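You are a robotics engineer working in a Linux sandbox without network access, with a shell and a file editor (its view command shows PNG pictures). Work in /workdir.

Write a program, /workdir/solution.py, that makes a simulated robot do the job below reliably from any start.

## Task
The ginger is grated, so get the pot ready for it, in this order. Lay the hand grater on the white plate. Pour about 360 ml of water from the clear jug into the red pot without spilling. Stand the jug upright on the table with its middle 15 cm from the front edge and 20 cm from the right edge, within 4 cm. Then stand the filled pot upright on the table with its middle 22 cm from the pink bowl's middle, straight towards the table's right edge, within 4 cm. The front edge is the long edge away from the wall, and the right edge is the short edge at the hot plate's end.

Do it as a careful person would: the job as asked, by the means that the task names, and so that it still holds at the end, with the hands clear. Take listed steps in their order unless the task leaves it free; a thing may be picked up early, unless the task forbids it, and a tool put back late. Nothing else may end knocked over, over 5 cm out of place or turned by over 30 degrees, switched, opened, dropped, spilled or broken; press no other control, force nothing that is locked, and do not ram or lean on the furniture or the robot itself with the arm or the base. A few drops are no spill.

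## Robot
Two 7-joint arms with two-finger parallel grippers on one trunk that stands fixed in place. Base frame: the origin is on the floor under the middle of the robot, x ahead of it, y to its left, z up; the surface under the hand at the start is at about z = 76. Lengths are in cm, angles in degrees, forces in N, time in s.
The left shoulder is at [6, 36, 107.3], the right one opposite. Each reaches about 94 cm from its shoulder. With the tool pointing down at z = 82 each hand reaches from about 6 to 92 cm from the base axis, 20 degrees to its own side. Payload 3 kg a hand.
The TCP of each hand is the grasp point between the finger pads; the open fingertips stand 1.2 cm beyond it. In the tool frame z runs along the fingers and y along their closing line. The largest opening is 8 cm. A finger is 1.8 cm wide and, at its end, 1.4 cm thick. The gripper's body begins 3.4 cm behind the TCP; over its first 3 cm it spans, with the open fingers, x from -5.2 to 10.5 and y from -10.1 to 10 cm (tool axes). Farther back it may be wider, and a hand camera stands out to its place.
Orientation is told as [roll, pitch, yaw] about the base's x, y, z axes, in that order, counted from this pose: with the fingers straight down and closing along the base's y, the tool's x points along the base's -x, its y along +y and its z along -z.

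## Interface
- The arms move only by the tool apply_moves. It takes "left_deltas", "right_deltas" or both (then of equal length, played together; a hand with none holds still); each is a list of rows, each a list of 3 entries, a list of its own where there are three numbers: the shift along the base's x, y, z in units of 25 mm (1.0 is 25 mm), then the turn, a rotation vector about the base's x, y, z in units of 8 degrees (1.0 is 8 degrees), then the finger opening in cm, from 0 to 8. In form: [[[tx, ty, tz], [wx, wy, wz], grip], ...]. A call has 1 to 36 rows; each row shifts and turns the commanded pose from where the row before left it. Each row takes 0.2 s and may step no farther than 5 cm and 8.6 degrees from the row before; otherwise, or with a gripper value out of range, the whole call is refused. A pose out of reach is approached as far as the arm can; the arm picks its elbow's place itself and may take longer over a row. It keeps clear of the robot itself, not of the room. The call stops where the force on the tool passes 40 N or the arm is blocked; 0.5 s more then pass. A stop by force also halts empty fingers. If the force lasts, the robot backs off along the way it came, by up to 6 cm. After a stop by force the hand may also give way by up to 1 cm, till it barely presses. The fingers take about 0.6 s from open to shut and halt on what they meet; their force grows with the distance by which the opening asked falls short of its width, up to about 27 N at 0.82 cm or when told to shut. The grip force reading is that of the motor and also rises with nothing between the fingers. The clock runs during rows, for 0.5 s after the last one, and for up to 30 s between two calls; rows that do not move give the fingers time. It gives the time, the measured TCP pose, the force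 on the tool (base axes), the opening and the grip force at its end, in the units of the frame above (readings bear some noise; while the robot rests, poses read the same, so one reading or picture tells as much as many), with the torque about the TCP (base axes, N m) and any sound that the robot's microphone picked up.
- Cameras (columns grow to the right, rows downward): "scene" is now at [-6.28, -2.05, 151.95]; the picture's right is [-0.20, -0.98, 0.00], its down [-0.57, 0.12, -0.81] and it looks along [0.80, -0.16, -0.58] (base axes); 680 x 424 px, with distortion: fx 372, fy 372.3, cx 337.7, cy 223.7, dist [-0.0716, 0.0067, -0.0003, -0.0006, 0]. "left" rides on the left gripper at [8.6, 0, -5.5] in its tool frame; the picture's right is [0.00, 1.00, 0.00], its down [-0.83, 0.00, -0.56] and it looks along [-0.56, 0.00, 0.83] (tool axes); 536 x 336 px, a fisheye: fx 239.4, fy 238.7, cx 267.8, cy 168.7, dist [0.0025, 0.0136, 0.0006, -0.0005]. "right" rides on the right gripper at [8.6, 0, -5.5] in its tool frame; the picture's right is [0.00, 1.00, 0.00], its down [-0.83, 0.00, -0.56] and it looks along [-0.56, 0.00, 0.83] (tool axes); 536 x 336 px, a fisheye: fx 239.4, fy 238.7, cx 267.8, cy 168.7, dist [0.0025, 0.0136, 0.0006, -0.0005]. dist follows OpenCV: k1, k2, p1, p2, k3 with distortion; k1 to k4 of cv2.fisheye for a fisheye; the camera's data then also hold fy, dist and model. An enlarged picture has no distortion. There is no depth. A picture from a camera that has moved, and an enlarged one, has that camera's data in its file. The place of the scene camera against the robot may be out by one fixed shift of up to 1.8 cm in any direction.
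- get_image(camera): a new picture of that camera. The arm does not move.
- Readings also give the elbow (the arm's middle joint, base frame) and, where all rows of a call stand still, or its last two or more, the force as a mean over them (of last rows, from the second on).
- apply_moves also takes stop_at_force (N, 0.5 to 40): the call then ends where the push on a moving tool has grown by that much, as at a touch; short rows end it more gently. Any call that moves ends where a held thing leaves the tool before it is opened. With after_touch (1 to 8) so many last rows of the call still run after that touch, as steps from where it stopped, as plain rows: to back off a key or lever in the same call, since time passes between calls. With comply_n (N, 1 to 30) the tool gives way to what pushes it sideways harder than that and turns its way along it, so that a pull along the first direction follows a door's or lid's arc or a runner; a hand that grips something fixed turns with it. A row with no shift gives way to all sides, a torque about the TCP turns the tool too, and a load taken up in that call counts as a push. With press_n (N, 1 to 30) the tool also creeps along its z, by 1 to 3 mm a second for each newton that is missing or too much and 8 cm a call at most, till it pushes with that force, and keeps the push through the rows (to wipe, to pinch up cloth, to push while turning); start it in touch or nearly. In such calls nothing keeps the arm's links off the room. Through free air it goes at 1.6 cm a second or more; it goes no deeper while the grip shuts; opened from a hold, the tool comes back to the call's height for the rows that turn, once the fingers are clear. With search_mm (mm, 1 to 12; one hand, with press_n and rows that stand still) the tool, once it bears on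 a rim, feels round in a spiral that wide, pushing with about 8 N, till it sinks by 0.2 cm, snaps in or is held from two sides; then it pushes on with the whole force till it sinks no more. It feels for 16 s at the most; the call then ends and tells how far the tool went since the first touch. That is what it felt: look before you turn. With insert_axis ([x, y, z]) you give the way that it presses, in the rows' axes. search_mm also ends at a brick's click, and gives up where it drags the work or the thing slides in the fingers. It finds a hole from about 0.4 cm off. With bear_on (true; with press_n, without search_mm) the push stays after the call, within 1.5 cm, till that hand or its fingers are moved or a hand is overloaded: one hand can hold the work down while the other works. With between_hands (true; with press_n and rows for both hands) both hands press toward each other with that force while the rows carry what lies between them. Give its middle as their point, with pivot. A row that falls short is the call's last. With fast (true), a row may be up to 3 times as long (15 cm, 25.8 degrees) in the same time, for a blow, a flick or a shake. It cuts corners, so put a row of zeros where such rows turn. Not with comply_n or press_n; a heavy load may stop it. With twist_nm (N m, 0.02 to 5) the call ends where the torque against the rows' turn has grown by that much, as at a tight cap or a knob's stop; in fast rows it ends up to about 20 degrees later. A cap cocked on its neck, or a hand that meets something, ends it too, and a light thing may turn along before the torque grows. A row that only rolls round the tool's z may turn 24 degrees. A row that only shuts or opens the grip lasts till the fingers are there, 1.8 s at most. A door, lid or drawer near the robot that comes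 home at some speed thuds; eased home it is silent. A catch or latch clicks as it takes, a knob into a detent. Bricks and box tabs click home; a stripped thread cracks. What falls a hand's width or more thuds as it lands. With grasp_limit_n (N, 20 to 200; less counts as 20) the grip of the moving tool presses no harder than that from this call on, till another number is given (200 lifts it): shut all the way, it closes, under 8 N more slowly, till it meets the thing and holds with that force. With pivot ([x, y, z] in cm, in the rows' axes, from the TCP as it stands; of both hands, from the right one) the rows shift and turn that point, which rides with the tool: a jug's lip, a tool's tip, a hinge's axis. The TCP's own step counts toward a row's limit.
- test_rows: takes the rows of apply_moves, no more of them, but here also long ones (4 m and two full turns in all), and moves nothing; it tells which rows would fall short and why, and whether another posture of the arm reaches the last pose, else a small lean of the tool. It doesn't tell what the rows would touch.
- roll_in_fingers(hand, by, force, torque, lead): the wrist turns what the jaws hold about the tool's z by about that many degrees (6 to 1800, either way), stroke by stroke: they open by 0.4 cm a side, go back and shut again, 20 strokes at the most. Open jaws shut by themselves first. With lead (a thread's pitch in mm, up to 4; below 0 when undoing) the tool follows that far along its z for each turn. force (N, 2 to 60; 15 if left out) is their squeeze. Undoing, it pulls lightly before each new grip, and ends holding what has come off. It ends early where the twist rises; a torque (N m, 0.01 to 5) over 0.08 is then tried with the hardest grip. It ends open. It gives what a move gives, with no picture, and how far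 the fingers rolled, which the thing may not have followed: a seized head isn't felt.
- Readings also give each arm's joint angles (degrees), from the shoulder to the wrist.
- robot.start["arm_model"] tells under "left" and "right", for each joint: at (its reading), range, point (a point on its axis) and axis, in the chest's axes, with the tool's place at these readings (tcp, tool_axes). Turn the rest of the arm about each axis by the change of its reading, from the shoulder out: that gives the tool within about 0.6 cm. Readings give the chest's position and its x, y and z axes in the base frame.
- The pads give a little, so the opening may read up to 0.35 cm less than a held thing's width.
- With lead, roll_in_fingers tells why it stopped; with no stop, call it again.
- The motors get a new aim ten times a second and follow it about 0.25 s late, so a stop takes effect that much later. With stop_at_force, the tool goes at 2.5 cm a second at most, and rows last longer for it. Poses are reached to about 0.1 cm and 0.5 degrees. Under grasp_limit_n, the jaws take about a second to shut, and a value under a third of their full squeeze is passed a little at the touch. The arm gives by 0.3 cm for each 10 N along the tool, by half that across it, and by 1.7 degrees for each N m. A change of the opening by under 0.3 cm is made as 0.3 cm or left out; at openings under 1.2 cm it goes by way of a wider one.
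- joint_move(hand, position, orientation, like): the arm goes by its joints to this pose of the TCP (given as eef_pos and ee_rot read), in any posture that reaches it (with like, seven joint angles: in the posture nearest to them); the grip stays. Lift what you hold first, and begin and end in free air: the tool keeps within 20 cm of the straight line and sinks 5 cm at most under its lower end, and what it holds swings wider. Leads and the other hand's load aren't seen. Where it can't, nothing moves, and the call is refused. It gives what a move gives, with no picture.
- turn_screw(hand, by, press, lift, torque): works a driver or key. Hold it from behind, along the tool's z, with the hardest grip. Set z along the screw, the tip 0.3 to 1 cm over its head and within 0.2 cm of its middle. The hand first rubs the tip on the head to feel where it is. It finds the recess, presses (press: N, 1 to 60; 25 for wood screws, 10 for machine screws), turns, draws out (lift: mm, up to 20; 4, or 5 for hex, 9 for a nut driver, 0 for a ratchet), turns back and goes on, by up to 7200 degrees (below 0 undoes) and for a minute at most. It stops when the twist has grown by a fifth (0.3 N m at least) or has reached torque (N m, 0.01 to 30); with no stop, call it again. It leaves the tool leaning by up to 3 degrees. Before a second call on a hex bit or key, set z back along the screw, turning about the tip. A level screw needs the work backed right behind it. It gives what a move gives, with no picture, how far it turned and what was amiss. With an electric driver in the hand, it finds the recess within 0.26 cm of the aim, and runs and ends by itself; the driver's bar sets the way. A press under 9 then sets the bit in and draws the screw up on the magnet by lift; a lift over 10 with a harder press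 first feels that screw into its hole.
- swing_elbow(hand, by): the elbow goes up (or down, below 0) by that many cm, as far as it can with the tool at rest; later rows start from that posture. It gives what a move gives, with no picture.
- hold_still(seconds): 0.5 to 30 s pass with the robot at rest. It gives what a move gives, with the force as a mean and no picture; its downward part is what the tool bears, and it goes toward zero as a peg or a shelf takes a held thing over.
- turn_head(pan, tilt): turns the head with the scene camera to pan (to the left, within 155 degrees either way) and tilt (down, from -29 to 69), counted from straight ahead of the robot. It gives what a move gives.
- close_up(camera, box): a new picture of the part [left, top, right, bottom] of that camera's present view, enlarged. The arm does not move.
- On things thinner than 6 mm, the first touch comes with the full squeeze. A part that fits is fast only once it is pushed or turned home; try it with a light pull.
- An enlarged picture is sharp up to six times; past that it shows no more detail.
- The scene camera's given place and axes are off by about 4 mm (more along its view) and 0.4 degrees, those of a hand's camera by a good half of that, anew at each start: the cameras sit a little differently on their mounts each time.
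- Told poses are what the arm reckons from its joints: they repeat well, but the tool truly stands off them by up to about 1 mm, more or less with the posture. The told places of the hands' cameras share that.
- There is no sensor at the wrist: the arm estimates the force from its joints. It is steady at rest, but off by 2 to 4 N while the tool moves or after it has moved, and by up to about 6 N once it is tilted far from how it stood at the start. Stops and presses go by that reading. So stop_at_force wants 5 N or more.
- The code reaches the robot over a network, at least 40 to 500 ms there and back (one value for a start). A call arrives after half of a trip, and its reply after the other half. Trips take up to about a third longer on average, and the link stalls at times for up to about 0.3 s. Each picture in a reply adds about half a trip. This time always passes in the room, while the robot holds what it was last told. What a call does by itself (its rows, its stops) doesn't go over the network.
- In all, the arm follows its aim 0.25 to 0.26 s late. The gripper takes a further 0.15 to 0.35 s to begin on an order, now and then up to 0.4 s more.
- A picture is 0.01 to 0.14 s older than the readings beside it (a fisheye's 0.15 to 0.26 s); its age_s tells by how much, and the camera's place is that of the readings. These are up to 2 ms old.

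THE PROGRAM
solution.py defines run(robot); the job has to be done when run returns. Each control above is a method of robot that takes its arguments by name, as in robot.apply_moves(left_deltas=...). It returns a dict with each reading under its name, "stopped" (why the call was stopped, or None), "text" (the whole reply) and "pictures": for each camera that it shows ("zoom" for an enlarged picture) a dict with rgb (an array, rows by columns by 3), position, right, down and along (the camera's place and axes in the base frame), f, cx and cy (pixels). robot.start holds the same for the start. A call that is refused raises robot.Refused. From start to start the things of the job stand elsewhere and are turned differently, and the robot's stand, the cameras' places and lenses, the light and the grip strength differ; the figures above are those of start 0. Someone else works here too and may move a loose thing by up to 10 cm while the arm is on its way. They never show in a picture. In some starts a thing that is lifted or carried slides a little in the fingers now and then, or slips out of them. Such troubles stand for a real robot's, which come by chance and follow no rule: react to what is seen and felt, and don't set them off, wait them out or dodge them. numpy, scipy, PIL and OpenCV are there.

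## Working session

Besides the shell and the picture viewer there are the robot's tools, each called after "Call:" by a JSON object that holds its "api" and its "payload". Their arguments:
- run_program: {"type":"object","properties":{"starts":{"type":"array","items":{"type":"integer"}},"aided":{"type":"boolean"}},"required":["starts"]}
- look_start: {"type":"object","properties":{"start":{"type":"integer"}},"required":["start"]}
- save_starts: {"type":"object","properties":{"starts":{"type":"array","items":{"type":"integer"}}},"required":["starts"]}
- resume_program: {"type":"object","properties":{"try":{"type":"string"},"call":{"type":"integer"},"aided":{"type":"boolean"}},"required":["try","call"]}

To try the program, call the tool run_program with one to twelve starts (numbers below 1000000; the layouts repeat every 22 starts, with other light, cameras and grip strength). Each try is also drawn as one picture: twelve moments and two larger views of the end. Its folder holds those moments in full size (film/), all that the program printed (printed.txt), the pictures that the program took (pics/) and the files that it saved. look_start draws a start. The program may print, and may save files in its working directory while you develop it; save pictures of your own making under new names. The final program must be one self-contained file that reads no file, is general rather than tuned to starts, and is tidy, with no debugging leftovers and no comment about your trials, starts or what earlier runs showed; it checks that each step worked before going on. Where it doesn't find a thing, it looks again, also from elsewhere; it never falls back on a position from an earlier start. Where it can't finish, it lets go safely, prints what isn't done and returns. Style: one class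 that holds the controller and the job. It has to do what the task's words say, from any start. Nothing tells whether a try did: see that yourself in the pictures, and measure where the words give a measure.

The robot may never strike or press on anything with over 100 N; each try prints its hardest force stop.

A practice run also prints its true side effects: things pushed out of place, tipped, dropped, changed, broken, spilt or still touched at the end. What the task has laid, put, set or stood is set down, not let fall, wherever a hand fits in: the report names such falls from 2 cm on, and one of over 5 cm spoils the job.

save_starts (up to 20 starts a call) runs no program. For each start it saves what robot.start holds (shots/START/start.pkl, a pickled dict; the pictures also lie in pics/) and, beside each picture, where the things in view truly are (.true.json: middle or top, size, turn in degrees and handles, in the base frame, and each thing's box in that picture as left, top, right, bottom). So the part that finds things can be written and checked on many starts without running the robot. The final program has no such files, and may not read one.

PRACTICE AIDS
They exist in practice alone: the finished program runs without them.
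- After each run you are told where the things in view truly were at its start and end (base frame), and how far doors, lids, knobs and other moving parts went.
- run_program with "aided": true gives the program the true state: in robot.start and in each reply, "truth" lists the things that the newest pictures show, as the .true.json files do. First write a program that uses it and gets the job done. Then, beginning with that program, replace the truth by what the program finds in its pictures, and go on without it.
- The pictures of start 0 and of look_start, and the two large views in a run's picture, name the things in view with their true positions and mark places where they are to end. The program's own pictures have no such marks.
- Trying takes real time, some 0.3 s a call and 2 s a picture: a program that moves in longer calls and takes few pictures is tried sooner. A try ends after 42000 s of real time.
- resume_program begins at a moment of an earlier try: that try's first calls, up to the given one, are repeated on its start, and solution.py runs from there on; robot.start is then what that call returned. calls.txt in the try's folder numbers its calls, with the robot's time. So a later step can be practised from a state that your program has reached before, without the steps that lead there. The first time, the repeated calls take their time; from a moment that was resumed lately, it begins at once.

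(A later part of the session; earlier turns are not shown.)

```bash
cd /workdir && wc -l job.py && cat job.py | sed -n 1,420p
```

```text
873 job.py
"""Get the pot ready: grater onto the plate, water from the jug into the pot, jug and pot to their places.

Lengths are in cm and angles in degrees. A pose is a 4 x 4 matrix in the base frame. A place is
[x, y, yaw] on the table; the jug and the pot have their origin on their axis and x along their handle.
"""
import itertools

import cv2
import numpy as np
from scipy.spatial.transform import Rotation

TABLE = 76.0
UP = np.array([0.0, 0.0, 1.0])
HANDS = {"left": -1, "right": 1}
TOOL_DOWN = np.diag([-1.0, 1.0, -1.0])

WATER_ML = 360
JUG_FROM_CORNER = (15.0, 20.0)
POT_FROM_BOWL = 22.0
TOLERANCE = 4.0
TRIES = 6

# The arm: TCP to the wrist along the tool and across it, upper arm, forearm, and the usable roll of the last joint.
WRIST_BACK, WRIST_ASIDE, UPPER_ARM, FOREARM = 20.7, 8.8, 32.65, 39.25
ROLL_RANGE = (-197, 105)
SIDEWAYS_POSTURE = (-9, 30, 0, 120, 80, 95, -65)
TRAVEL_HEIGHT = TABLE + 30

# Rough bodies, as upright cylinders: x, y, z of the middle, radius, half height.
HAND_BODY = np.array(
    [(0, y, z, 2.6, 2.6) for y in (-7.6, -2.6, 2.6, 7.6) for z in (-6, -9)]
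    + [(-3.6, 0, -6.5, 1.8, 1.8), (8.4, 0, -6.3, 2.8, 2.8), (0, 0, -14, 5.5, 5), (0, 0, -21, 6, 6)])
BODIES = {
    "jug": np.array([(0, 0, 5, 6.1, 5), (0, 0, 11, 5.8, 5), (-0.7, 0, 16.5, 5.7, 4.8), (8.8, 0, 12, 2.4, 7)]),
    "pot": np.array([(0, 0, 5.4, 6.3, 5.4)] + [(x, 0, 9.3, 1.7, 1.6) for x in (8.5, 11.5, 14.5, 17.2)]),
    "grater": np.array([(x, 0, 1, 3.0 if x > 0 else 1.5, 1) for x in (-10, -7, -4, -1, 3, 6, 9)]),
    "plate": np.array([(0, 0, 0.9, 9, 0.9)]),
    "bowl": np.array([(0, 0, 3.1, 6.4, 3.1)]),
    "hot plate": np.array([(x, -2, 4.5, 2, 4.5) for x in range(2, 27, 2)]
                          + [(1, -y, 4.5, 2.5, 4.5) for y in range(6, 47, 3)]),
}
# With its handle, a vessel's outline has its middle this far from its axis.
HANDLE_SHIFT = {"jug": 2.45, "pot": 6.25}
PLATE_HEIGHT = 1.8
JUG_LIP = np.array([-6.3, 0, 21.0])
POT_RIM_HEIGHT, POT_MOUTH = 10.5, 5.4
POT_INSIDE = ((0.3, 5.3), (1.5, 6.0), (5.0, 6.05), (10.5, 5.45))
POT_EMPTY_LEVEL, POT_ML_PER_CM = 0.4, 112


def unit(vectors):
    return vectors / np.linalg.norm(vectors, axis=-1, keepdims=True)


def heading(angle):
    angle = np.radians(angle)
    return np.stack([np.cos(angle), np.sin(angle), 0 * angle], -1)


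def azimuth(vector):
    return np.degrees(np.arctan2(vector[1], vector[0]))


def wrapped(angle):
    return (angle + 180) % 360 - 180


def turn(axis, angle):
    return Rotation.from_euler(axis, angle, degrees=True).as_matrix()


def make_pose(position, rotation):
    pose = np.eye(4)
    pose[:3, :3], pose[:3, 3] = rotation, position
    return pose


def axes(along, sideways):
    """The rotation with its z along one direction and its x as near as can be to another."""
    along = unit(along)
    sideways = unit(sideways - along * (sideways @ along))
    return np.stack([sideways, np.cross(along, sideways), along], 1)


def shifted(pose, offset):
    return make_pose(pose[:3, 3] + offset, pose[:3, :3])


def backed(pose, distance):
    return shifted(pose, -distance * pose[:3, 2])


def standing(place, height=0.0):
    return make_pose([place[0], place[1], TABLE + height], turn("z", place[2]))


def apart(place, other):
    return np.hypot(place[0] - other[0], place[1] - other[1])


def placed(body, poses):
    """The cylinders of a body at one pose or at several."""
    poses = np.reshape(poses, (-1, 4, 4))
    middles = body[:, :3] @ poses[:, :3, :3].transpose(0, 2, 1) + poses[:, None, :3, 3]
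    return np.c_[middles.reshape(-1, 3), np.tile(body[:, 3:], (len(poses), 1))]


def gap(these, those):
    """The least distance between two sets of upright cylinders."""
    between = these[:, None] - those
    beside = np.hypot(between[..., 0], between[..., 1]) - these[:, 3:4] - those[:, 3]
    above = np.abs(between[..., 2]) - these[:, 4:5] - those[:, 4]
    return np.maximum(beside, above).min(initial=np.inf)


def ring(radius, spout=0.0, spout_at=180.0, spout_width=20.0, extent=180):
    """The outline of a rim, anticlockwise, with a spout that stands out from it."""
    angles = np.arange(-extent, extent + 1, 5.0)
    radii = radius + spout * np.exp(-(angles / spout_width) ** 2)
    return radii[:, None] * heading(angles + spout_at)[:, :2]


def mirrored(*half):
    """An outline that is symmetric about x, from its half at negative y."""
    return np.array(list(half) + [(x, -y) for x, y in reversed(half)])


# How a thing looks: layers of (height, cue, outline, offsets from the outline with their weights).
EDGE = ((-0.8, 0.4), (-0.3, 0.6), (0.3, -0.6), (0.8, -0.4))
FAINT_EDGE = tuple((offset, weight / 2) for offset, weight in EDGE)
WIDE_EDGE = ((-2.5, 0.5), (-0.8, 0.5), (0.8, -0.5), (2.5, -0.5))
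LINE = ((-0.7, -0.5), (0.0, 1.0), (0.7, -0.5))
BLOB = ((-4.0, 0.5), (-2.0, 0.5), (2.5, -0.7))
JUG_HANDLE = mirrored((6.2, -1.15), (9.8, -1.0), (10.2, -0.4))
CLOSE_LOOKS = {
    "corner": [(0.0, "wood", np.array([(0, 35), (0, 0), (30, 0)]), EDGE)],
    "hot plate": [(8.5, "grey", np.array([(14, 0), (0, 0), (0, -14)]), EDGE)],
    "plate": [(1.8, "white", ring(9.0), EDGE)],
    "bowl": [(6.1, "pink", ring(6.4), EDGE)],
    "grater": [(1.0, "metal", mirrored((-11.3, -0.1), (-11, -1.1), (-0.2, -1.1), (1.2, -2.9), (11, -2.3), (11.2, -1)), EDGE)],
    "pot": [(POT_RIM_HEIGHT, "bright line", ring(5.55, 0.45, -90, 11), LINE),
            (POT_RIM_HEIGHT, "grey", ring(5.65, 0.45, -90, 11), EDGE),
            (9.5, "metal", mirrored((7.5, -1.2), (18, -1.3), (18.7, -0.4)), EDGE)],
    "jug": [(20.8, "dark line", ring(4.85, 1.35, 180, 21), LINE),
            (21.0, "dark line", ring(4.85, 1.35, 180, 21, extent=25), LINE),
            (6.0, "grey", ring(5.6), ((-4.0, 0.2), (-2.5, 0.2), (-1.0, 0.3), (1.0, -0.4), (3.0, -0.3))),
            (17.5, "grey", JUG_HANDLE, FAINT_EDGE),
            (17.5, "glint", JUG_HANDLE, EDGE)],
}
FAR_LOOKS = {
    **CLOSE_LOOKS,
    "corner": [(0.0, "wood", np.array([(0, 80), (0, 0), (50, 0)]), WIDE_EDGE)],
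    "hot plate": [(8.5, "black", np.array([(25, 0), (0, 0), (0, -46), (25, -46)]), WIDE_EDGE)],
    "bowl": [(6.1, "pink", ring(6.4), WIDE_EDGE)],
    "pot": [(2.5, "red", ring(6.2), BLOB)],
    "jug": [(3.5, "glass", ring(6.0), BLOB)],
}
LEAST_SCORE = {"corner": 0.4, "hot plate": 0.25, "plate": 0.5, "bowl": 0.45, "grater": 0.45, "pot": 0.38, "jug": 0.3}
WITH_HANDLE = ("grater", "pot", "jug")


def ramp(value, low, high):
    return np.clip((value - low) / (high - low), 0, 1)


def project(picture, points):
    """Where points of the base frame lie in a picture."""
    x, y, z = (np.dot(points - picture["position"], picture[axis]) for axis in ("right", "down", "along"))
    off = np.hypot(x, y) + 1e-9
    angle = np.minimum(np.arctan2(off, z), 1.45)
    if picture.get("model") == "fisheye":
        radius = angle * np.polyval([*picture["dist"][::-1], 1], angle ** 2)
    else:
        k1, k2 = picture.get("dist", (0, 0))[:2]
        radius = np.tan(angle) * np.polyval([k2, k1, 1], np.minimum(np.tan(angle) ** 2, 2))
    return np.stack([picture["cx"] + picture["f"] * radius * x / off,
                     picture["cy"] + picture.get("fy", picture["f"]) * radius * y / off], -1).astype(np.float32)


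def cue(picture, kind, pixels_per_cm):
    """How well each pixel fits a colour or a kind of line, from 0 to 1."""
    red, green, blue = cv2.split(cv2.GaussianBlur(picture["rgb"].astype(np.float32), (0, 0), 0.6) + 4)
    light = (red + green + blue) / 3
    patch = np.ones((2 * max(1, round(0.35 * pixels_per_cm)) + 1,) * 2, np.uint8)
    tint = np.log(green / red)
    grey = ramp(tint, -0.5, -0.12) * (1 - ramp(tint, 0.3, 0.6))
    white = grey * ramp(cv2.morphologyEx(light, cv2.MORPH_OPEN, patch), 110, 160)
    return {
        "grey": lambda: grey,
        "wood": lambda: 1 - grey,
        "white": lambda: white,
        "black": lambda: grey * (1 - ramp(light, 70, 110)),
        "metal": lambda: grey * (1 - white),
        "glass": lambda: grey * ramp(light, 30, 55),
        "pink": lambda: ramp(np.log(np.minimum(red, blue) / green), 0.4, 0.9),
        "red": lambda: ramp(np.log(red / np.maximum(green, blue)), 0.9, 1.4),
        "glint": lambda: ramp(cv2.morphologyEx(np.log(light), cv2.MORPH_TOPHAT, patch), 0.08, 0.45),
        "bright line": lambda: ramp(cv2.morphologyEx(np.log(light), cv2.MORPH_TOPHAT, patch), 0.1, 1.2),
        "dark line": lambda: ramp(cv2.morphologyEx(np.log(light), cv2.MORPH_BLACKHAT, patch), 0.05, 0.4),
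    }[kind]()


def probes(outline, offsets, spacing):
    """Points along an outline, shifted outward by each offset, and their weights."""
    lengths = np.r_[0, np.cumsum(np.linalg.norm(np.diff(outline, axis=0), axis=1))]
    along = np.linspace(0, lengths[-1], int(lengths[-1] / spacing) + 2)
    line = np.c_[np.interp(along, lengths, outline[:, 0]), np.interp(along, lengths, outline[:, 1])]
    steps = np.diff(line, axis=0)
    outward = unit(steps[:, ::-1] * [1, -1])
    points = np.concatenate([line[:-1] + steps / 2 + outward * offset for offset, _ in offsets])
    return points, np.repeat([weight / len(steps) for _, weight in offsets], len(steps))


def match(picture, look, centre, span, cell, yaws, base=0.0, count=1):
    """The best (score, place) of a look within span of centre, and as many runners-up as asked."""
    steps = round(span / cell)
    side = 2 * steps + 1
    scores = np.zeros((len(yaws), side, side), np.float32)
    for height, kind, outline, offsets in look:
        middle = np.r_[centre[:2], TABLE + base + height]
        pixels_per_cm = picture["f"] / np.linalg.norm(middle - picture["position"])
        points, weights = probes(outline, offsets, max(0.5, cell))
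        margin = int(np.linalg.norm(points, axis=1).max() / cell) + 2
        ticks = np.arange(-steps - margin, steps + margin + 1) * cell
        pixels = project(picture, middle + np.stack(np.meshgrid(ticks, ticks, [0], indexing="ij"), -1)[:, :, 0])
        smooth = cv2.GaussianBlur(cue(picture, kind, pixels_per_cm), (0, 0), max(0.12, cell / 2) * pixels_per_cm)
        field = cv2.remap(smooth, pixels, None, cv2.INTER_LINEAR, borderMode=cv2.BORDER_REPLICATE)
        for score, yaw in zip(scores, yaws):
            cells = np.rint(points @ turn("z", yaw)[:2, :2].T / cell).astype(int) + margin
            for (i, j), weight in zip(cells, (weights / len(look)).astype(np.float32)):
                score += weight * field[i:i + side, j:j + side]
    found, near = [], round(12 / cell)
    for _ in range(count):
        k, i, j = np.unravel_index(scores.argmax(), scores.shape)
        place = np.array([centre[0] + (i - steps) * cell, centre[1] + (j - steps) * cell, yaws[k]])
        found.append((float(scores[k, i, j]), place))
        scores[:, max(i - near, 0):i + near, max(j - near, 0):j + near] = -np.inf
    return found


def water_in_pot(picture, pot, jug_yaw):
    """The ml in the pot, from where the grey water meets its black far wall on the side away from the jug."""
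    axis = np.r_[pot[:2], TABLE]
    eye = picture["position"] - axis
    around = heading(azimuth(-eye) + np.arange(-70.0, 71, 2))
    around = around[around @ heading(jug_yaw) < 0.1]
    heights = np.arange(0.3, 9, 0.025)
    wall = around[:, None] * np.interp(heights, *zip(*POT_INSIDE))[:, None] + heights[:, None] * UP
    through_mouth = wall + (eye - wall) * ((POT_RIM_HEIGHT - heights) / (eye[2] - heights))[:, None]
    in_view = np.linalg.norm(through_mouth[..., :2], axis=-1) < POT_MOUTH - 0.2
    drop = round(0.6 * picture["f"] / np.linalg.norm(eye)) | 1
    without_drops = cv2.morphologyEx(cv2.GaussianBlur(picture["rgb"].mean(2).astype(np.float32), (0, 0), 1),
                                     cv2.MORPH_OPEN, cv2.getStructuringElement(cv2.MORPH_ELLIPSE, (drop, drop)))
    light = cv2.remap(without_drops, project(picture, axis + wall), None, cv2.INTER_LINEAR)
    sums = np.cumsum(np.log(np.minimum(light, 110) + 15), axis=1)
    band = 12
    steps = (2 * sums[:, band:-band] - sums[:, :-2 * band] - sums[:, 2 * band:]) / band * in_view[:, :-2 * band]
    wet = steps.max(1) > 0.35
    if wet.mean() < 0.4:
        return 0.0
    return max(0.0, (np.median(heights[band + steps[wet].argmax(1)]) - POT_EMPTY_LEVEL) * POT_ML_PER_CM)


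def rim_grips(radius, height, angles):
    """Pinches of a vessel's rim from above: (tool pose on the vessel, opening, least and most width)."""
    return [(make_pose(radius * heading(angle) + height * UP, axes(-UP, heading(angle + side))), 4.0, (0.1, 1.6))
            for angle in angles for side in (90, -90)]


def grater_grips():
    """Pinches across the grater, the plainest first. A tool that leans reaches farther, and so does one set askew."""
    grips = []
    for along, lean, tip, skew, flip in itertools.product((-1.8, -4, -6.5, -9, 3, 6, 9), (0, -12, 12, -24, 24, -36, 36),
                                                          (0, -5, 5, -9, 9), (0, -18, 18), (0, 180)):
        if skew and (tip or along > 0):
            continue
        opening, widths = (5.4 if skew else 4.4, (1.5, 3.5)) if along < 0 else (8.0, (4.2, 6.3))
        height = 1.45 + 0.15 * bool(lean) + (0.5 + opening / 2) * np.sin(np.radians(abs(tip)))
        pose = make_pose([along, 0, height],
                         turn("z", skew) @ turn("x", tip) @ turn("y", lean) @ turn("z", flip) @ TOOL_DOWN)
        cost = abs(along) + abs(lean) / 6 + abs(tip) * (1 if along < 0 else 3) + abs(skew) / 3 + 7 * (along > 0)
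        grips.append((cost, (pose, opening, widths)))
    return [grip for _, grip in sorted(grips, key=lambda entry: entry[0])]


GRATER_GRIPS = grater_grips()
JUG_RIM_GRIPS = rim_grips(4.7, 19.3, (90, -90, 115, -115, 65, -65))
POT_RIM_GRIPS = rim_grips(5.4, 9.2, (90, 130, -130, 180, 50, -50, -90))
# Leaning over the pot's handle, the back of the hand keeps the handle from swinging up.
POT_HANDLE_GRIPS = [(make_pose([8.8, 0, 8.7], turn("y", 26) @ TOOL_DOWN), 6.0, (1.8, 3.4))]
# The full jug is too heavy for a pinch of its handle, so it hangs on both fingers, opened inside the handle.
# Opened any wider, the lower finger would jam between the handle and the wall.
# The fingers go in a little deeper than they stay, for the handle slides down to their tips.
JUG_HOLD = backed(make_pose([7.0, 0, 12.8], turn("y", 5) @ axes(heading(-99), heading(0))), 1.3)
JUG_ENTRY = shifted(backed(JUG_HOLD, -1.0), (0.3, 0, 0))
JUG_HOLD_OPENING, JUG_ENTRY_OPENING = 6.0, 3.6
JUG_HINGE = np.array([7.3, 0, 16.6])
JUG_HOLD_YAWS = (200, 190, 210, 180, 220, 170, 230)


def tipped(pot, yaw, tilt):
    """The jug's pose at a tilt: its lip closes in on the pot while its foot stays just over the table."""
    rotation = turn("z", yaw) @ turn("y", -tilt)
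    foot_below_lip = (rotation @ (JUG_LIP - [-5.4, 0, 0]))[2]
    height = max(POT_RIM_HEIGHT + 1.7, foot_below_lip + 2.6)
    lip = np.r_[pot[:2], TABLE + height] + np.interp(tilt, (0, 45), (12, 1.8)) * heading(yaw)
    return make_pose(lip - rotation @ JUG_LIP, rotation)


def tipping_tool(pot, yaw, tilt):
    """The tool's pose for a tilt. It turns a little farther than the jug, which swings on the upper finger."""
    swing = turn("y", -np.interp(tilt, (20, 45), (0, 7)))
    return tipped(pot, yaw, tilt) @ make_pose(JUG_HINGE - swing @ JUG_HINGE, swing) @ JUG_HOLD


class PotJob:
    """Drives the robot, finds the things on the table and does the job step by step."""

    def __init__(self, robot):
        self.robot = robot
        self.state = dict(robot.start)
        self.shoulders = {hand: np.add(robot.start["chest position"], robot.start["arm_model"][hand]["point"][0])
                          for hand in HANDS}
        self.aims = {hand: self.pose(hand) for hand in HANDS}
        self.openings = dict.fromkeys(HANDS, 8.0)
        self.loaded = dict.fromkeys(HANDS, False)
        self.parked = dict.fromkeys(HANDS, False)
        self.places = {}
        self.failed_holds = set()
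        self.water = 0.0
        self.unladen = 0.0

    # Moving the arms

    def call(self, control, **arguments):
        reply = getattr(self.robot, control)(**arguments)
        self.state.update(reply)
        return reply

    def pose(self, hand):
        return make_pose(self.state[hand + "_eef_pos"], turn("xyz", self.state[hand + "_ee_rot"]) @ TOOL_DOWN)

    def rows(self, hand, poses, step, twist):
        """Rows through the poses. They go on from the last aim under load, since the arm gives a little."""
        last = self.aims[hand] if self.loaded[hand] else self.pose(hand)
        rows = []
        for pose in poses:
            shift = pose[:3, 3] - last[:3, 3]
            spin = Rotation.from_matrix(pose[:3, :3] @ last[:3, :3].T).as_rotvec(degrees=True)
            count = max(1, int(np.ceil(max(np.linalg.norm(shift) / step, np.linalg.norm(spin) / twist))))
            rows += [[(shift / count / 2.5).tolist(), (spin / count / 8).tolist(), self.openings[hand]]] * count
            last = pose
        return rows

    def move(self, hand, poses, step=4.0, twist=7.0):
        """Go through the poses, at most step and twist to a row; tell whether the hand got there."""
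        rows = self.rows(hand, poses, step, twist)
        self.parked[hand] = False
        stopped = any(self.call("apply_moves", **{hand + "_deltas": rows[first:first + 36]})["stopped"]
                      for first in range(0, len(rows), 36))
        miss = np.linalg.inv(poses[-1]) @ self.pose(hand)
        arrived = not stopped and np.linalg.norm(miss[:3, 3]) < 1.0 and np.trace(miss[:3, :3]) > 2.993
        self.aims[hand] = poses[-1] if arrived else self.pose(hand)
        return arrived

    def set_fingers(self, hand, opening):
        """Open or shut the fingers and give the width that they come to."""
        self.openings[hand] = opening
        self.call("apply_moves", **{hand + "_deltas": [[[0, 0, 0], [0, 0, 0], opening]] * 3})
        return self.state[hand + "_width"]

    def jump(self, hand, pose, posture=None):
        """Go by the joints through free air, to a posture with the elbow up; tell whether the hand got there."""
        if posture is None:
            wrists, _, rolls = self.wrists(hand, [pose])
            posture = (HANDS[hand] * azimuth(wrists[0] - self.shoulders[hand]), 10, 0, 95, 0, 80, rolls[0])
        angles = Rotation.from_matrix(pose[:3, :3] @ TOOL_DOWN).as_euler("xyz", degrees=True)
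        try:
            reply = self.call("joint_move", hand=hand, position=pose[:3, 3].tolist(), orientation=angles.tolist(),
                              like=[float(angle) for angle in posture])
        except self.robot.Refused:
            return False
        self.aims[hand], self.parked[hand] = self.pose(hand), False
        return not reply["stopped"]

    def park(self, *hands):
        """Take the hands out to the sides, clear of the table and of the head's view."""
        for hand in hands:
            if not self.parked[hand] and not self.loaded[hand]:
                rest = make_pose(self.shoulders[hand] + [32, -16 * HANDS[hand], 11], TOOL_DOWN)
                self.parked[hand] = self.jump(hand, rest) or self.move(hand, [rest])

    # Reach and room

    def wrists(self, hand, poses):
        """For tool poses: the wrist's places, its distances from the shoulder and the last joint's angles."""
        poses = np.array(poses)
        along, camera_side = poses[:, :3, 2], poses[:, :3, 0]
        flange = poses[:, :3, 3] - WRIST_BACK * along
        inward = self.shoulders[hand] - flange
        inward = unit(inward - along * np.sum(inward * along, 1, keepdims=True))
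        wrists = flange + WRIST_ASIDE * inward
        rolls = np.degrees(np.arctan2(np.sum(np.cross(inward, camera_side) * along, 1), np.sum(inward * camera_side, 1)))
        return wrists, np.linalg.norm(wrists - self.shoulders[hand], axis=1), wrapped(HANDS[hand] * rolls + 45) - 45

    def reaches(self, hand, poses, spare=0.5):
        """Whether the arm can follow these downward poses without a change of posture."""
        _, stretches, rolls = self.wrists(hand, poses)
        return (27 < stretches.min() and stretches.max() < UPPER_ARM + FOREARM - spare
                and ROLL_RANGE[0] < rolls.min() and rolls.max() < ROLL_RANGE[1] and np.all(np.abs(np.diff(rolls)) < 60))

    def arm_body(self, hand, poses):
        """The cylinders of the hand, wrist and forearm at these poses. The forearm bulges to its right."""
        wrists, stretches, _ = self.wrists(hand, poses)
        outward = unit(wrists - self.shoulders[hand])
        ahead = ((UPPER_ARM ** 2 - FOREARM ** 2 + stretches ** 2) / (2 * stretches))[:, None]
        rise = np.sqrt(np.maximum(UPPER_ARM ** 2 - ahead ** 2, 0))
        elbows = self.shoulders[hand] + ahead * outward + rise * unit(UP - outward * outward[:, 2:])
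        links = [wrists + share * (elbows - wrists) for share in (0, 0.2, 0.4)]
        bulge = [link + 7 * unit(np.cross(outward, UP)) for link in links[:2]]
```

```bash
cd /workdir && sed -n 420,860p job.py
```

```text
        bulge = [link + 7 * unit(np.cross(outward, UP)) for link in links[:2]]
        links = np.concatenate(links + bulge)
        return np.r_[placed(HAND_BODY, poses), np.c_[links, np.full((len(links), 2), 6.0)]]

    def base(self, name, place):
        """How high over the table a thing rests at a place."""
        return PLATE_HEIGHT if name == "grater" and apart(place, self.places["plate"]) < 8 else 0.0

    def obstacles(self, *but):
        return np.reshape([cylinder for name, place in self.places.items() if name in BODIES and name not in but
                           for cylinder in placed(BODIES[name], standing(place, self.base(name, place)))], (-1, 5))

    def arm_clear(self, hand, poses, held):
        body = self.arm_body(hand, poses)
        return gap(body, self.obstacles(held)) > 1.0 and (body[:, 2] - body[:, 4]).min() > TABLE + 0.8

    def hover(self, hand, pose):
        """The pose raised to travelling height, and drawn in as far as the arm's reach needs."""
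        pose = shifted(pose, max(0, TRAVEL_HEIGHT - pose[2, 3]) * UP)
        inward = heading(azimuth(self.shoulders[hand] - pose[:3, 3]))
        while self.wrists(hand, [pose])[1][0] > UPPER_ARM + FOREARM - 3:
            pose = shifted(pose, inward)
        return pose

    def in_the_open(self, place):
        """Whether a place is on the part of the table where nothing stands but the things of the job."""
        (front, right), back, left = self.places["corner"][:2], self.places["hot plate"][0], self.places["bowl"][1]
        return front + 10 < place[0] < back - 10 and right + 24 < place[1] < left - 10

    def free_places(self, name, yaws, within):
        """Places with room for a thing near where it is, the nearest first."""
        here = self.places[name]
        shifts = np.arange(-within, within + 1, 4.0)
        places = [np.array([here[0] + dx, here[1] + dy, yaw]) for dx in shifts for dy in shifts for yaw in yaws]
        places.sort(key=lambda place: apart(place, here) + abs(wrapped(place[2] - yaws[0])) / 10)
        obstacles = self.obstacles(name)
        return [place for place in places if (apart(place, here) < 1 or self.in_the_open(place))
                and gap(placed(BODIES[name], standing(place)), obstacles) > 2]

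    # Finding things

    def picture(self, camera):
        return self.call("get_image", camera=camera)["pictures"][camera]

    def close_up(self, camera, picture, point, radius):
        """An enlarged new picture of what lies within a radius of a point."""
        size = np.array(picture["rgb"].shape[1::-1])
        half = min(picture["f"] * radius / np.linalg.norm(point - picture["position"]), size.min() / 2 - 1)
        middle = np.clip(project(picture, point), half, size - 1 - half)
        box = [int(edge) for edge in np.r_[middle - half, middle + half]]
        return self.call("close_up", camera=camera, box=box)["pictures"]["zoom"]

    def aim_camera(self, hand, eye, target, sides=(0, 180, 90, -90)):
        """Put a hand's camera at eye, looking at target, rolled whichever way the arm can."""
        in_tool = make_pose([8.6, 0, -5.5], axes(np.array([-0.56, 0, 0.83]), np.array([1.0, 0, 0])))
        outward = azimuth(target - self.shoulders[hand])
        for side in sides:
            pose = make_pose(eye, axes(target - eye, heading(outward + side))) @ np.linalg.inv(in_tool)
            if self.reaches(hand, [pose], spare=3) and self.arm_clear(hand, [pose], None) and self.jump(hand, pose):
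                return True
        return False

    def look_down(self, hand, point, height, aside=0):
        """Bring a hand's camera over a point, or as near to that as the arm reaches."""
        inward = heading(azimuth(self.shoulders[hand] - point))
        return any(self.aim_camera(hand, point + height * UP + back * inward, point) for back in range(aside, 36, 2))

    def fit(self, picture, name, guess, span, cell=0.25):
        """The best (score, place) of a thing within span of a guess; with no span, of the guess itself."""
        look = CLOSE_LOOKS[name]
        yaws = np.arange(0, 360, 4.0) if name in WITH_HANDLE else np.arange(-4, 5.0) if name == "corner" else np.zeros(1)
        place = match(picture, look, guess, span, cell, yaws, self.base(name, guess))[0][1] if span else guess
        yaws = place[2] + np.arange(-4, 4.1, 0.5) if len(yaws) > 1 else yaws
        return match(picture, look, place, 0.6, 0.06, yaws, self.base(name, place))[0]

    def measure(self, hand, name, guess):
        """Look for a thing near a guess in a hand camera's present view; keep its place and tell whether it is there."""
        picture = self.picture(hand)
        score, place = self.fit(picture, name, guess, 13)
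        if name == "jug":
            score, place = self.fit(self.close_up(hand, picture, np.r_[place[:2], TABLE + 17], 13), name, place, 1.5, 0.15)
        found = score > LEAST_SCORE[name] and self.plausible(name, place)
        if found:
            self.places[name] = place
        return found

    def plausible(self, name, place):
        """Whether a place is on the table, before the things at its back, and not taken by another thing."""
        if name == "corner":
            return True
        ahead, leftward = place[:2] - self.places["corner"][:2]
        others = self.places.keys() - {name, "corner", "hot plate", {"grater": "plate", "plate": "grater"}.get(name)}
        return 0 < ahead < 66 and 0 < leftward < 130 and all(apart(place, self.places[other]) > 6 for other in others)

    def unmoved(self, hand, name):
        """Look again from the last stop before a grasp: no other place may fit much better than the known one."""
        self.call("hold_still", seconds=0.5)
        picture, place = self.picture(hand), self.places[name]
        return self.fit(picture, name, place, 0)[0] > max(0.15, 0.78 * self.fit(picture, name, place, 11)[0])

    def inspect(self, name, guess, hand=None, aside=0):
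        """Look at a guess from above; tell whether the thing is there."""
        point = np.r_[guess[:2], TABLE] + {"corner": (6, 8, 0), "hot plate": (0, 0, 8), "jug": (0, 0, 10)}.get(name, 0)
        hand = hand or ("right" if name == "corner" or name == "pot" and guess[1] < 0 else "left")
        self.park(*HANDS.keys() - {hand})
        return self.look_down(hand, point, 48 if name == "corner" else 40, aside) and self.measure(hand, name, guess)

    def survey(self, name, picture=None):
        """The likeliest places of a thing in the head camera's view, the best first."""
        if picture is None:
            self.park(*HANDS)
            picture = self.picture("scene")
        centre, span = ((35, -50), 35) if name == "corner" else (self.places["corner"][:2] + (38, 58), 58)
        if name == "hot plate":
            centre, span = self.places["corner"][:2] + (50, 40), 30
        yaws = np.arange(0, 360, 6.0) if name == "grater" else np.zeros(1)
        found = match(picture, FAR_LOOKS[name], centre, span, 0.7, yaws, count=12)
        return [place for _, place in found if self.plausible(name, place)][:3]

    def find(self, name, overview=None):
        """Measure a thing where it was last seen, else where the head sees it, else from all over the table."""
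        def looks():
            if name in self.places:
                yield self.places[name], None, 0
            yield from ((guess, None, 0) for guess in self.survey(name, overview))
            yield from ((guess, hand, 10) for guess in self.survey(name) for hand in HANDS)
            if name != "corner":
                for ahead, leftward in itertools.product((14, 34, 54), range(20, 121, 20)):
                    yield self.places["corner"] + (ahead, leftward, 0), "left" if leftward > 40 else "right", 0

        if not any(self.inspect(name, *look) for look in looks()):
            raise RuntimeError(f"the {name} is not to be found")
        return self.places[name]

    # Carrying from above

    def route(self, name, start, goal, spin, lift, bend=0):
        """A thing's poses when it is lifted, taken to the goal in a line or a bow while it turns, and set down."""
        change = np.r_[goal[:2] - start[:2], spin]
        bow = bend * heading(azimuth(change) + 90)
        shares = np.linspace(0, 1, 2 + int(max((apart(start, goal) + abs(bend)) / 3, abs(spin) / 10)))
        height = lift + max(self.base(name, start), self.base(name, goal))
        return np.array([standing(start, self.base(name, start))]
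                        + [standing(start + share * change + np.sin(np.pi * share) * bow, height) for share in shares]
                        + [standing(goal, self.base(name, goal))])

    def routes(self, name, start, goal, lift):
        """The free ways to a goal at one height, the most direct first."""
        spin = wrapped(goal[2] - start[2])
        for spin, bend in itertools.product([spin] + [spin - 360 * np.sign(spin)] * int(abs(spin) > 120), (0, 8, -8, 16, -16)):
            route = self.route(name, start, goal, spin, lift, bend)
            if (not bend or self.in_the_open(route[len(route) // 2, :2, 3])) and self.route_clear(name, route):
                yield route

    def route_clear(self, name, route):
        """Whether the way is free, with no less room than the thing has at its ends."""
        obstacles = self.obstacles(name, *(["plate"] if name == "grater" else []))
        room = min(1.5, gap(placed(BODIES[name], route[[0, -1]]), obstacles))
        return gap(placed(BODIES[name], route), obstacles) > room - 0.2

    def can_grasp(self, hand, name, tool):
        poses = [tool, backed(tool, 7)]
        return self.reaches(hand, poses) and self.arm_clear(hand, poses + [self.hover(hand, poses[1])], name)

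    def plan_carry(self, name, start, goals, grips, lifts=(1.7, 5.5, 12, 23)):
        """The lowest way to the first goal that an arm can manage: (hand, grip, route), or None."""
        holds = [(hand, grip) for grip in grips for hand in HANDS if self.can_grasp(hand, name, standing(start) @ grip[0])]
        holds = [(hand, grip) for hand, grip in holds if (hand, id(grip)) not in self.failed_holds] or holds
        for lift, few, goal in itertools.product(lifts, (12, 150), goals if holds else []):
            fitting = [(hand, grip) for hand, grip in holds[:few] if (few == 12 or len(holds) > 12)
                       and self.can_grasp(hand, name, standing(goal, self.base(name, goal)) @ grip[0])]
            for route in self.routes(name, start, goal, lift) if fitting else []:
                for hand, grip in fitting:
                    if self.reaches(hand, route @ grip[0]) and self.arm_clear(hand, route @ grip[0], name):
                        return hand, grip, route
        return None

    def carry(self, name, hand, grip, route):
        """Pick a thing up, carry it low and set it down. The caller looks at what came of it."""
        on_thing, opening, (thinnest, thickest) = grip
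        tools = route @ on_thing
        ready = backed(tools[0], 7)
        self.park(*HANDS.keys() - {hand})
        self.openings[hand] = opening
        if not (self.jump(hand, self.hover(hand, ready)) and self.move(hand, [ready], step=3)):
            self.failed_holds.add((hand, id(grip)))
        elif self.unmoved(hand, name):
            if self.move(hand, [backed(tools[0], 3), tools[0]], step=1.2) and thinnest < self.set_fingers(hand, 0.0) < thickest:
                self.loaded[hand] = True
                if self.move(hand, tools[1:2], step=0.5) and self.state[hand + "_width"] > thinnest:
                    self.move(hand, tools[2:-1], step=1.6, twist=5)
                place = self.places[name] = self.held_place(hand, on_thing)
                if self.state[hand + "_width"] > thinnest:
                    self.move(hand, [standing(place, self.base(name, place)) @ on_thing], step=0.3)
            else:
                self.failed_holds.add((hand, id(grip)))
            self.set_fingers(hand, opening)
            self.loaded[hand] = False
            self.move(hand, [backed(self.pose(hand), 7)], step=2)
        self.move(hand, [self.hover(hand, self.pose(hand))])

    def held_place(self, hand, on_thing):
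        """The place of the thing in a hand."""
        thing = self.aims[hand] @ np.linalg.inv(on_thing)
        return np.r_[thing[:2, 3], azimuth(thing[:3, 0])]

    def relocate(self, name, goals, grips):
        plan = self.plan_carry(name, self.places[name], goals, grips)
        if plan is None:
            raise RuntimeError(f"no arm can take the {name} where it has to go")
        self.carry(name, *plan)

    # Holding the jug by its handle

    def can_hold_jug(self, route):
        """Whether the right hand can hold the jug from the side at these poses."""
        tools = [*(route @ JUG_HOLD), backed(route[-1] @ JUG_HOLD, 7)]
        stretches = self.wrists("right", tools)[1]
        return (30 < stretches.min() and stretches.max() < 64
                and gap(placed(HAND_BODY, tools), self.obstacles("jug")) > 1.0)

    def can_take_jug(self, place):
        return (min(JUG_HOLD_YAWS) - 3 < place[2] % 360 < max(JUG_HOLD_YAWS) + 3
                and self.can_hold_jug(standing(place)[None]))

    def jug_route(self, start, goal):
        """A low, free way for the upright jug in the right hand, or None."""
        return next((route for lift in (2.6, 6, 13) for route in self.routes("jug", start, goal, lift)
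                     if self.can_hold_jug(route)), None)

    def can_pour(self, pot, yaw):
        """Whether there is room to tip the jug into the pot from one side."""
        obstacles = np.r_[self.obstacles("jug", "pot"), placed(BODIES["pot"][2:], standing(pot))]
        poses = np.array([tipped(pot, yaw, tilt) for tilt in range(0, 100, 15)])
        return gap(placed(BODIES["jug"], poses), obstacles) > 1.5 and self.can_hold_jug(poses)

    def pour_yaw(self, pot):
        """A side from which to pour even if the pot stands a little off, or None."""
        return next((yaw for yaw in JUG_HOLD_YAWS
                     if all(self.can_pour(pot + 0.6 * heading(angle), yaw) for angle in (0, 90, 180, 270))), None)

    def weight(self):
        return -self.state["right_ft_force"][2]

    def jug_within(self, distance):
        """Measure the jug anew with the left camera; tell whether it is within a distance of where it was."""
        before = self.places["jug"]
        return (self.measure("left", "jug", before) and apart(self.places["jug"], before) < distance
                and abs(wrapped(self.places["jug"][2] - before[2])) < 8)

    def hook_jug(self):
        """Open the right hand's fingers in the jug's handle while the left camera watches; tell whether they are in."""
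        tool = standing(self.places["jug"]) @ JUG_ENTRY
        if not self.jump("right", shifted(backed(tool, 16), 22 * UP), SIDEWAYS_POSTURE):
            return False
        self.openings["right"] = JUG_ENTRY_OPENING
        if self.move("right", [shifted(backed(tool, 12), 6 * UP), backed(tool, 7)], step=3) and self.jug_within(1.5):
            tool = standing(self.places["jug"]) @ JUG_ENTRY
            if self.move("right", [backed(tool, 5), tool], step=1) and self.jug_within(0.6):
                self.unladen = self.weight()
                self.loaded["right"] = self.set_fingers("right", JUG_HOLD_OPENING) > JUG_HOLD_OPENING - 0.5
        if not self.loaded["right"]:
            self.unhook_jug()
        return self.loaded["right"]

    def set_jug_down(self):
        """Lower the jug nearly to the table, then let it down the rest of the way by closing the fingers."""
        place = self.places["jug"] = self.held_place("right", JUG_HOLD)
        for height in (0.7, -0.3, -1.2):
            self.move("right", [standing(place, height) @ JUG_HOLD], step=0.3)
            laden = self.weight()
            openings = np.interp(range(1, 9), (0, 6), (self.openings["right"], JUG_ENTRY_OPENING))
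            self.call("apply_moves", right_deltas=[[[0, 0, 0], [0, 0, 0], float(opening)] for opening in openings])
            self.openings["right"] = JUG_ENTRY_OPENING
            if self.weight() < max(laden - 3, self.unladen + 4):
                return
        raise RuntimeError("the jug stays on the fingers")

    def unhook_jug(self):
        self.set_fingers("right", JUG_ENTRY_OPENING)
        self.loaded["right"] = False
        tool = self.pose("right")
        self.move("right", [backed(tool, 7)], step=1.5)
        self.move("right", [shifted(backed(tool, 16), 22 * UP)])
        self.park("right")

    def watch_pot(self, yaw):
        """Have the left camera look into the pot from the side of the stream; give its picture, or None."""
        rim = np.r_[self.places["pot"][:2], TABLE + POT_RIM_HEIGHT]
        for aside in (-90, -80, -70, -60, -50):
            eye = rim + 16 * heading(yaw + aside) + 28 * UP
            side = yaw + aside + 180 - azimuth(rim - self.shoulders["left"])
            if self.aim_camera("left", eye, rim, sides=(side, side + 25, side - 25)):
                return self.picture("left")
        return None

    def gauge(self, view, yaw, most=np.inf):
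        """Read the water in the pot, which splashes can make look like more; tell whether the pot is still there."""
        pot = self.places["pot"]
        picture = self.close_up("left", view, np.r_[pot[:2], TABLE + 9], 8)
        score, rim = match(picture, CLOSE_LOOKS["pot"][:1], pot, 1.0, 0.04, pot[2:])[0]
        if score < 0.13:
            return False
        self.water = min(water_in_pot(picture, rim, yaw), most)
        return True

    def tip_jug(self, view, yaw):
        """Tip the jug a little at a time until the pot has its water, then right it."""
        def tools(*tilts):
            return [tipping_tool(self.places["pot"], yaw, tilt) for tilt in tilts]

        tilt, step = 45, 3
        going = self.gauge(view, yaw) and self.move("right", tools(0, 15, 30, tilt), step=1.5, twist=3)
        while going and tilt < 100 and self.gauge(view, yaw, self.water + 30 + 35 * step) and self.water < WATER_ML - 25:
            step = np.clip((WATER_ML - self.water) / 110, 0.6, 3)
            tilt += step
            going = self.move("right", tools(tilt), step=0.3, twist=0.5)
        self.move("right", tools(*np.linspace(tilt, 0, 10)[1:]), step=1.5, twist=3)
        self.gauge(view, yaw)

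    def pour(self, yaw):
        """With the fingers in its handle: lift the jug, pour, and stand it at its goal, or else where it came from."""
        start = self.held_place("right", JUG_HOLD)
        view = self.watch_pot(yaw)
        if view is None or not self.measure("left", "pot", self.places["pot"]) or not self.can_pour(self.places["pot"], yaw):
            return
        route = self.jug_route(start, np.r_[tipped(self.places["pot"], yaw, 0)[:2, 3], yaw])
        if route is None:
            return
        if (self.move("right", route[1:2] @ JUG_HOLD, step=0.3) and self.weight() > self.unladen + 4
                and self.move("right", route[2:-1] @ JUG_HOLD, step=1.3, twist=3)):
            self.tip_jug(view, yaw)
            self.park("left")
            goals = [self.jug_goal(yaw) for yaw in JUG_HOLD_YAWS if self.filled()] + [start]
            routes = (self.jug_route(self.held_place("right", JUG_HOLD), goal) for goal in goals)
            route = next((route for route in routes if route is not None), None)
            if route is not None:
                self.move("right", route[1:-1] @ JUG_HOLD, step=1.3, twist=3)
        self.set_jug_down()

    # Where things have to be

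    def filled(self):
        return self.water > WATER_ML - 35

    def jug_spot(self):
        corner = self.places["corner"]
        return corner[:2] + turn("z", corner[2])[:2, :2] @ JUG_FROM_CORNER

    def pot_spot(self):
        return self.places["bowl"][:2] + POT_FROM_BOWL * heading(self.places["corner"][2] - 90)[:2]

    def jug_goal(self, yaw):
        return np.r_[self.jug_spot() - HANDLE_SHIFT["jug"] / 2 * heading(yaw)[:2], yaw]

    def pot_goals(self):
        """Free places for the pot, a little to the bowl's side of its spot, where the hot plate leaves more room."""
        spot = self.pot_spot() + 0.8 * heading(self.places["corner"][2] + 90)[:2]
        goals = [np.r_[spot - HANDLE_SHIFT["pot"] / 2 * heading(yaw)[:2] + (0, aside), yaw]
                 for aside in (0, 0.6, -0.6, 1.2, -1.2) for yaw in (180, 170, 190, 160, 200, 145, 215)]
        obstacles = self.obstacles("pot")
        return [goal for goal in goals if gap(placed(BODIES["pot"], standing(goal)), obstacles) > 0.6]

    def off_spot(self, name, spot):
        """How far a vessel's middle is from a spot, taken with its handle or without, whichever is worse."""
        place = self.places[name]
        return max(apart(place, spot), apart(place[:2] + HANDLE_SHIFT[name] * heading(place[2])[:2], spot))

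    # The steps of the job

    def look_around(self):
        self.park(*HANDS)
        self.call("turn_head", pan=0, tilt=46)
        overview = self.picture("scene")
        for name in ("corner", "pot", "hot plate", "bowl", "plate", "grater", "jug"):
            self.find(name, overview)

    def lay_grater(self):
        for _ in range(TRIES):
            grater, plate = self.places["grater"], self.places["plate"]
            if apart(grater, plate) < 2.5:
                return
            goals = [np.r_[plate[:2], grater[2] + spin] for spin in (0, 20, -20, 45, -45, 70, -70, 90, 135, -135, 180)]
            obstacles = self.obstacles("grater", "plate")
            goals.sort(key=lambda goal: -min(gap(placed(BODIES["grater"], standing(goal)), obstacles), 4,
                                             gap(placed(BODIES["grater"], standing(goal)),
                                                 placed(BODIES["pot"][:1], standing(np.r_[self.pot_spot(), 0])))))
            self.relocate("grater", goals, GRATER_GRIPS)
            self.find("plate")
            self.find("grater")
        raise RuntimeError("the grater does not come to lie on the plate")

    def fill_pot(self):
        for _ in range(TRIES + 2):
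            if self.filled():
                return
            pot = self.find("pot")
            jug = self.find("jug")
            yaw = self.pour_yaw(pot)
            if not self.can_take_jug(jug):
                goals = [place for place in self.free_places("jug", (200, 185, 215), 16)
                         if self.can_take_jug(place) and apart(place, self.jug_spot()) > 2 * TOLERANCE]
                self.relocate("jug", goals, JUG_RIM_GRIPS)
            elif yaw is None:
                goals = [place for place in self.free_places("pot", (100, -90, 130), 12)
                         if self.pour_yaw(place) and apart(place, self.pot_spot()) > 3 * TOLERANCE]
                self.relocate("pot", goals, POT_RIM_GRIPS)
            elif self.hook_jug():
                self.pour(yaw)
                self.unhook_jug()
        raise RuntimeError(f"the pot has only about {self.water:.0f} ml")

    def stand_jug(self):
        for _ in range(TRIES):
            jug = self.find("jug")
            if self.off_spot("jug", self.jug_spot()) < TOLERANCE - 1.5:
                return
            self.relocate("jug", [self.jug_goal(jug[2] + spin) for spin in (0, 45, -45, 90, -90)], JUG_RIM_GRIPS)
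        raise RuntimeError("the jug does not come to stand at its spot")

    def stand_pot(self):
        for _ in range(TRIES):
            self.find("bowl")
            pot = self.find("pot")
            if self.off_spot("pot", self.pot_spot()) < TOLERANCE - 0.45:
                return
            goals = self.pot_goals()
            plan = self.plan_carry("pot", pot, goals, POT_HANDLE_GRIPS, lifts=(1.7,))
            if plan:
                self.carry("pot", *plan)
            else:
                stages = (place for place in self.free_places("pot", (170, 145, 195), 32)
                          if apart(place, self.pot_spot()) > 2 * TOLERANCE
                          and self.plan_carry("pot", place, goals[:3], POT_HANDLE_GRIPS, lifts=(1.7,)))
                self.relocate("pot", list(itertools.islice(stages, 40)), POT_RIM_GRIPS)
        raise RuntimeError("the pot does not come to stand at its spot")

    def run(self):
        steps = [("finding the things", self.look_around), ("laying the grater on the plate", self.lay_grater),
                 ("pouring the water", self.fill_pot), ("standing the jug", self.stand_jug),
                 ("standing the pot", self.stand_pot)]
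```

```bash
cd /workdir && sed -n 860,1400p job.py
```

```text
                 ("standing the pot", self.stand_pot)]
        for index, (_, step) in enumerate(steps):
            try:
                step()
            except (RuntimeError, self.robot.Refused) as trouble:
                print(f"Not done: {', '.join(title for title, _ in steps[index:])} ({trouble}).")
                break
        else:
            print(f"Done: about {self.water:.0f} ml poured.")
        self.park(*HANDS)


def run(robot):
    PotJob(robot).run()
```

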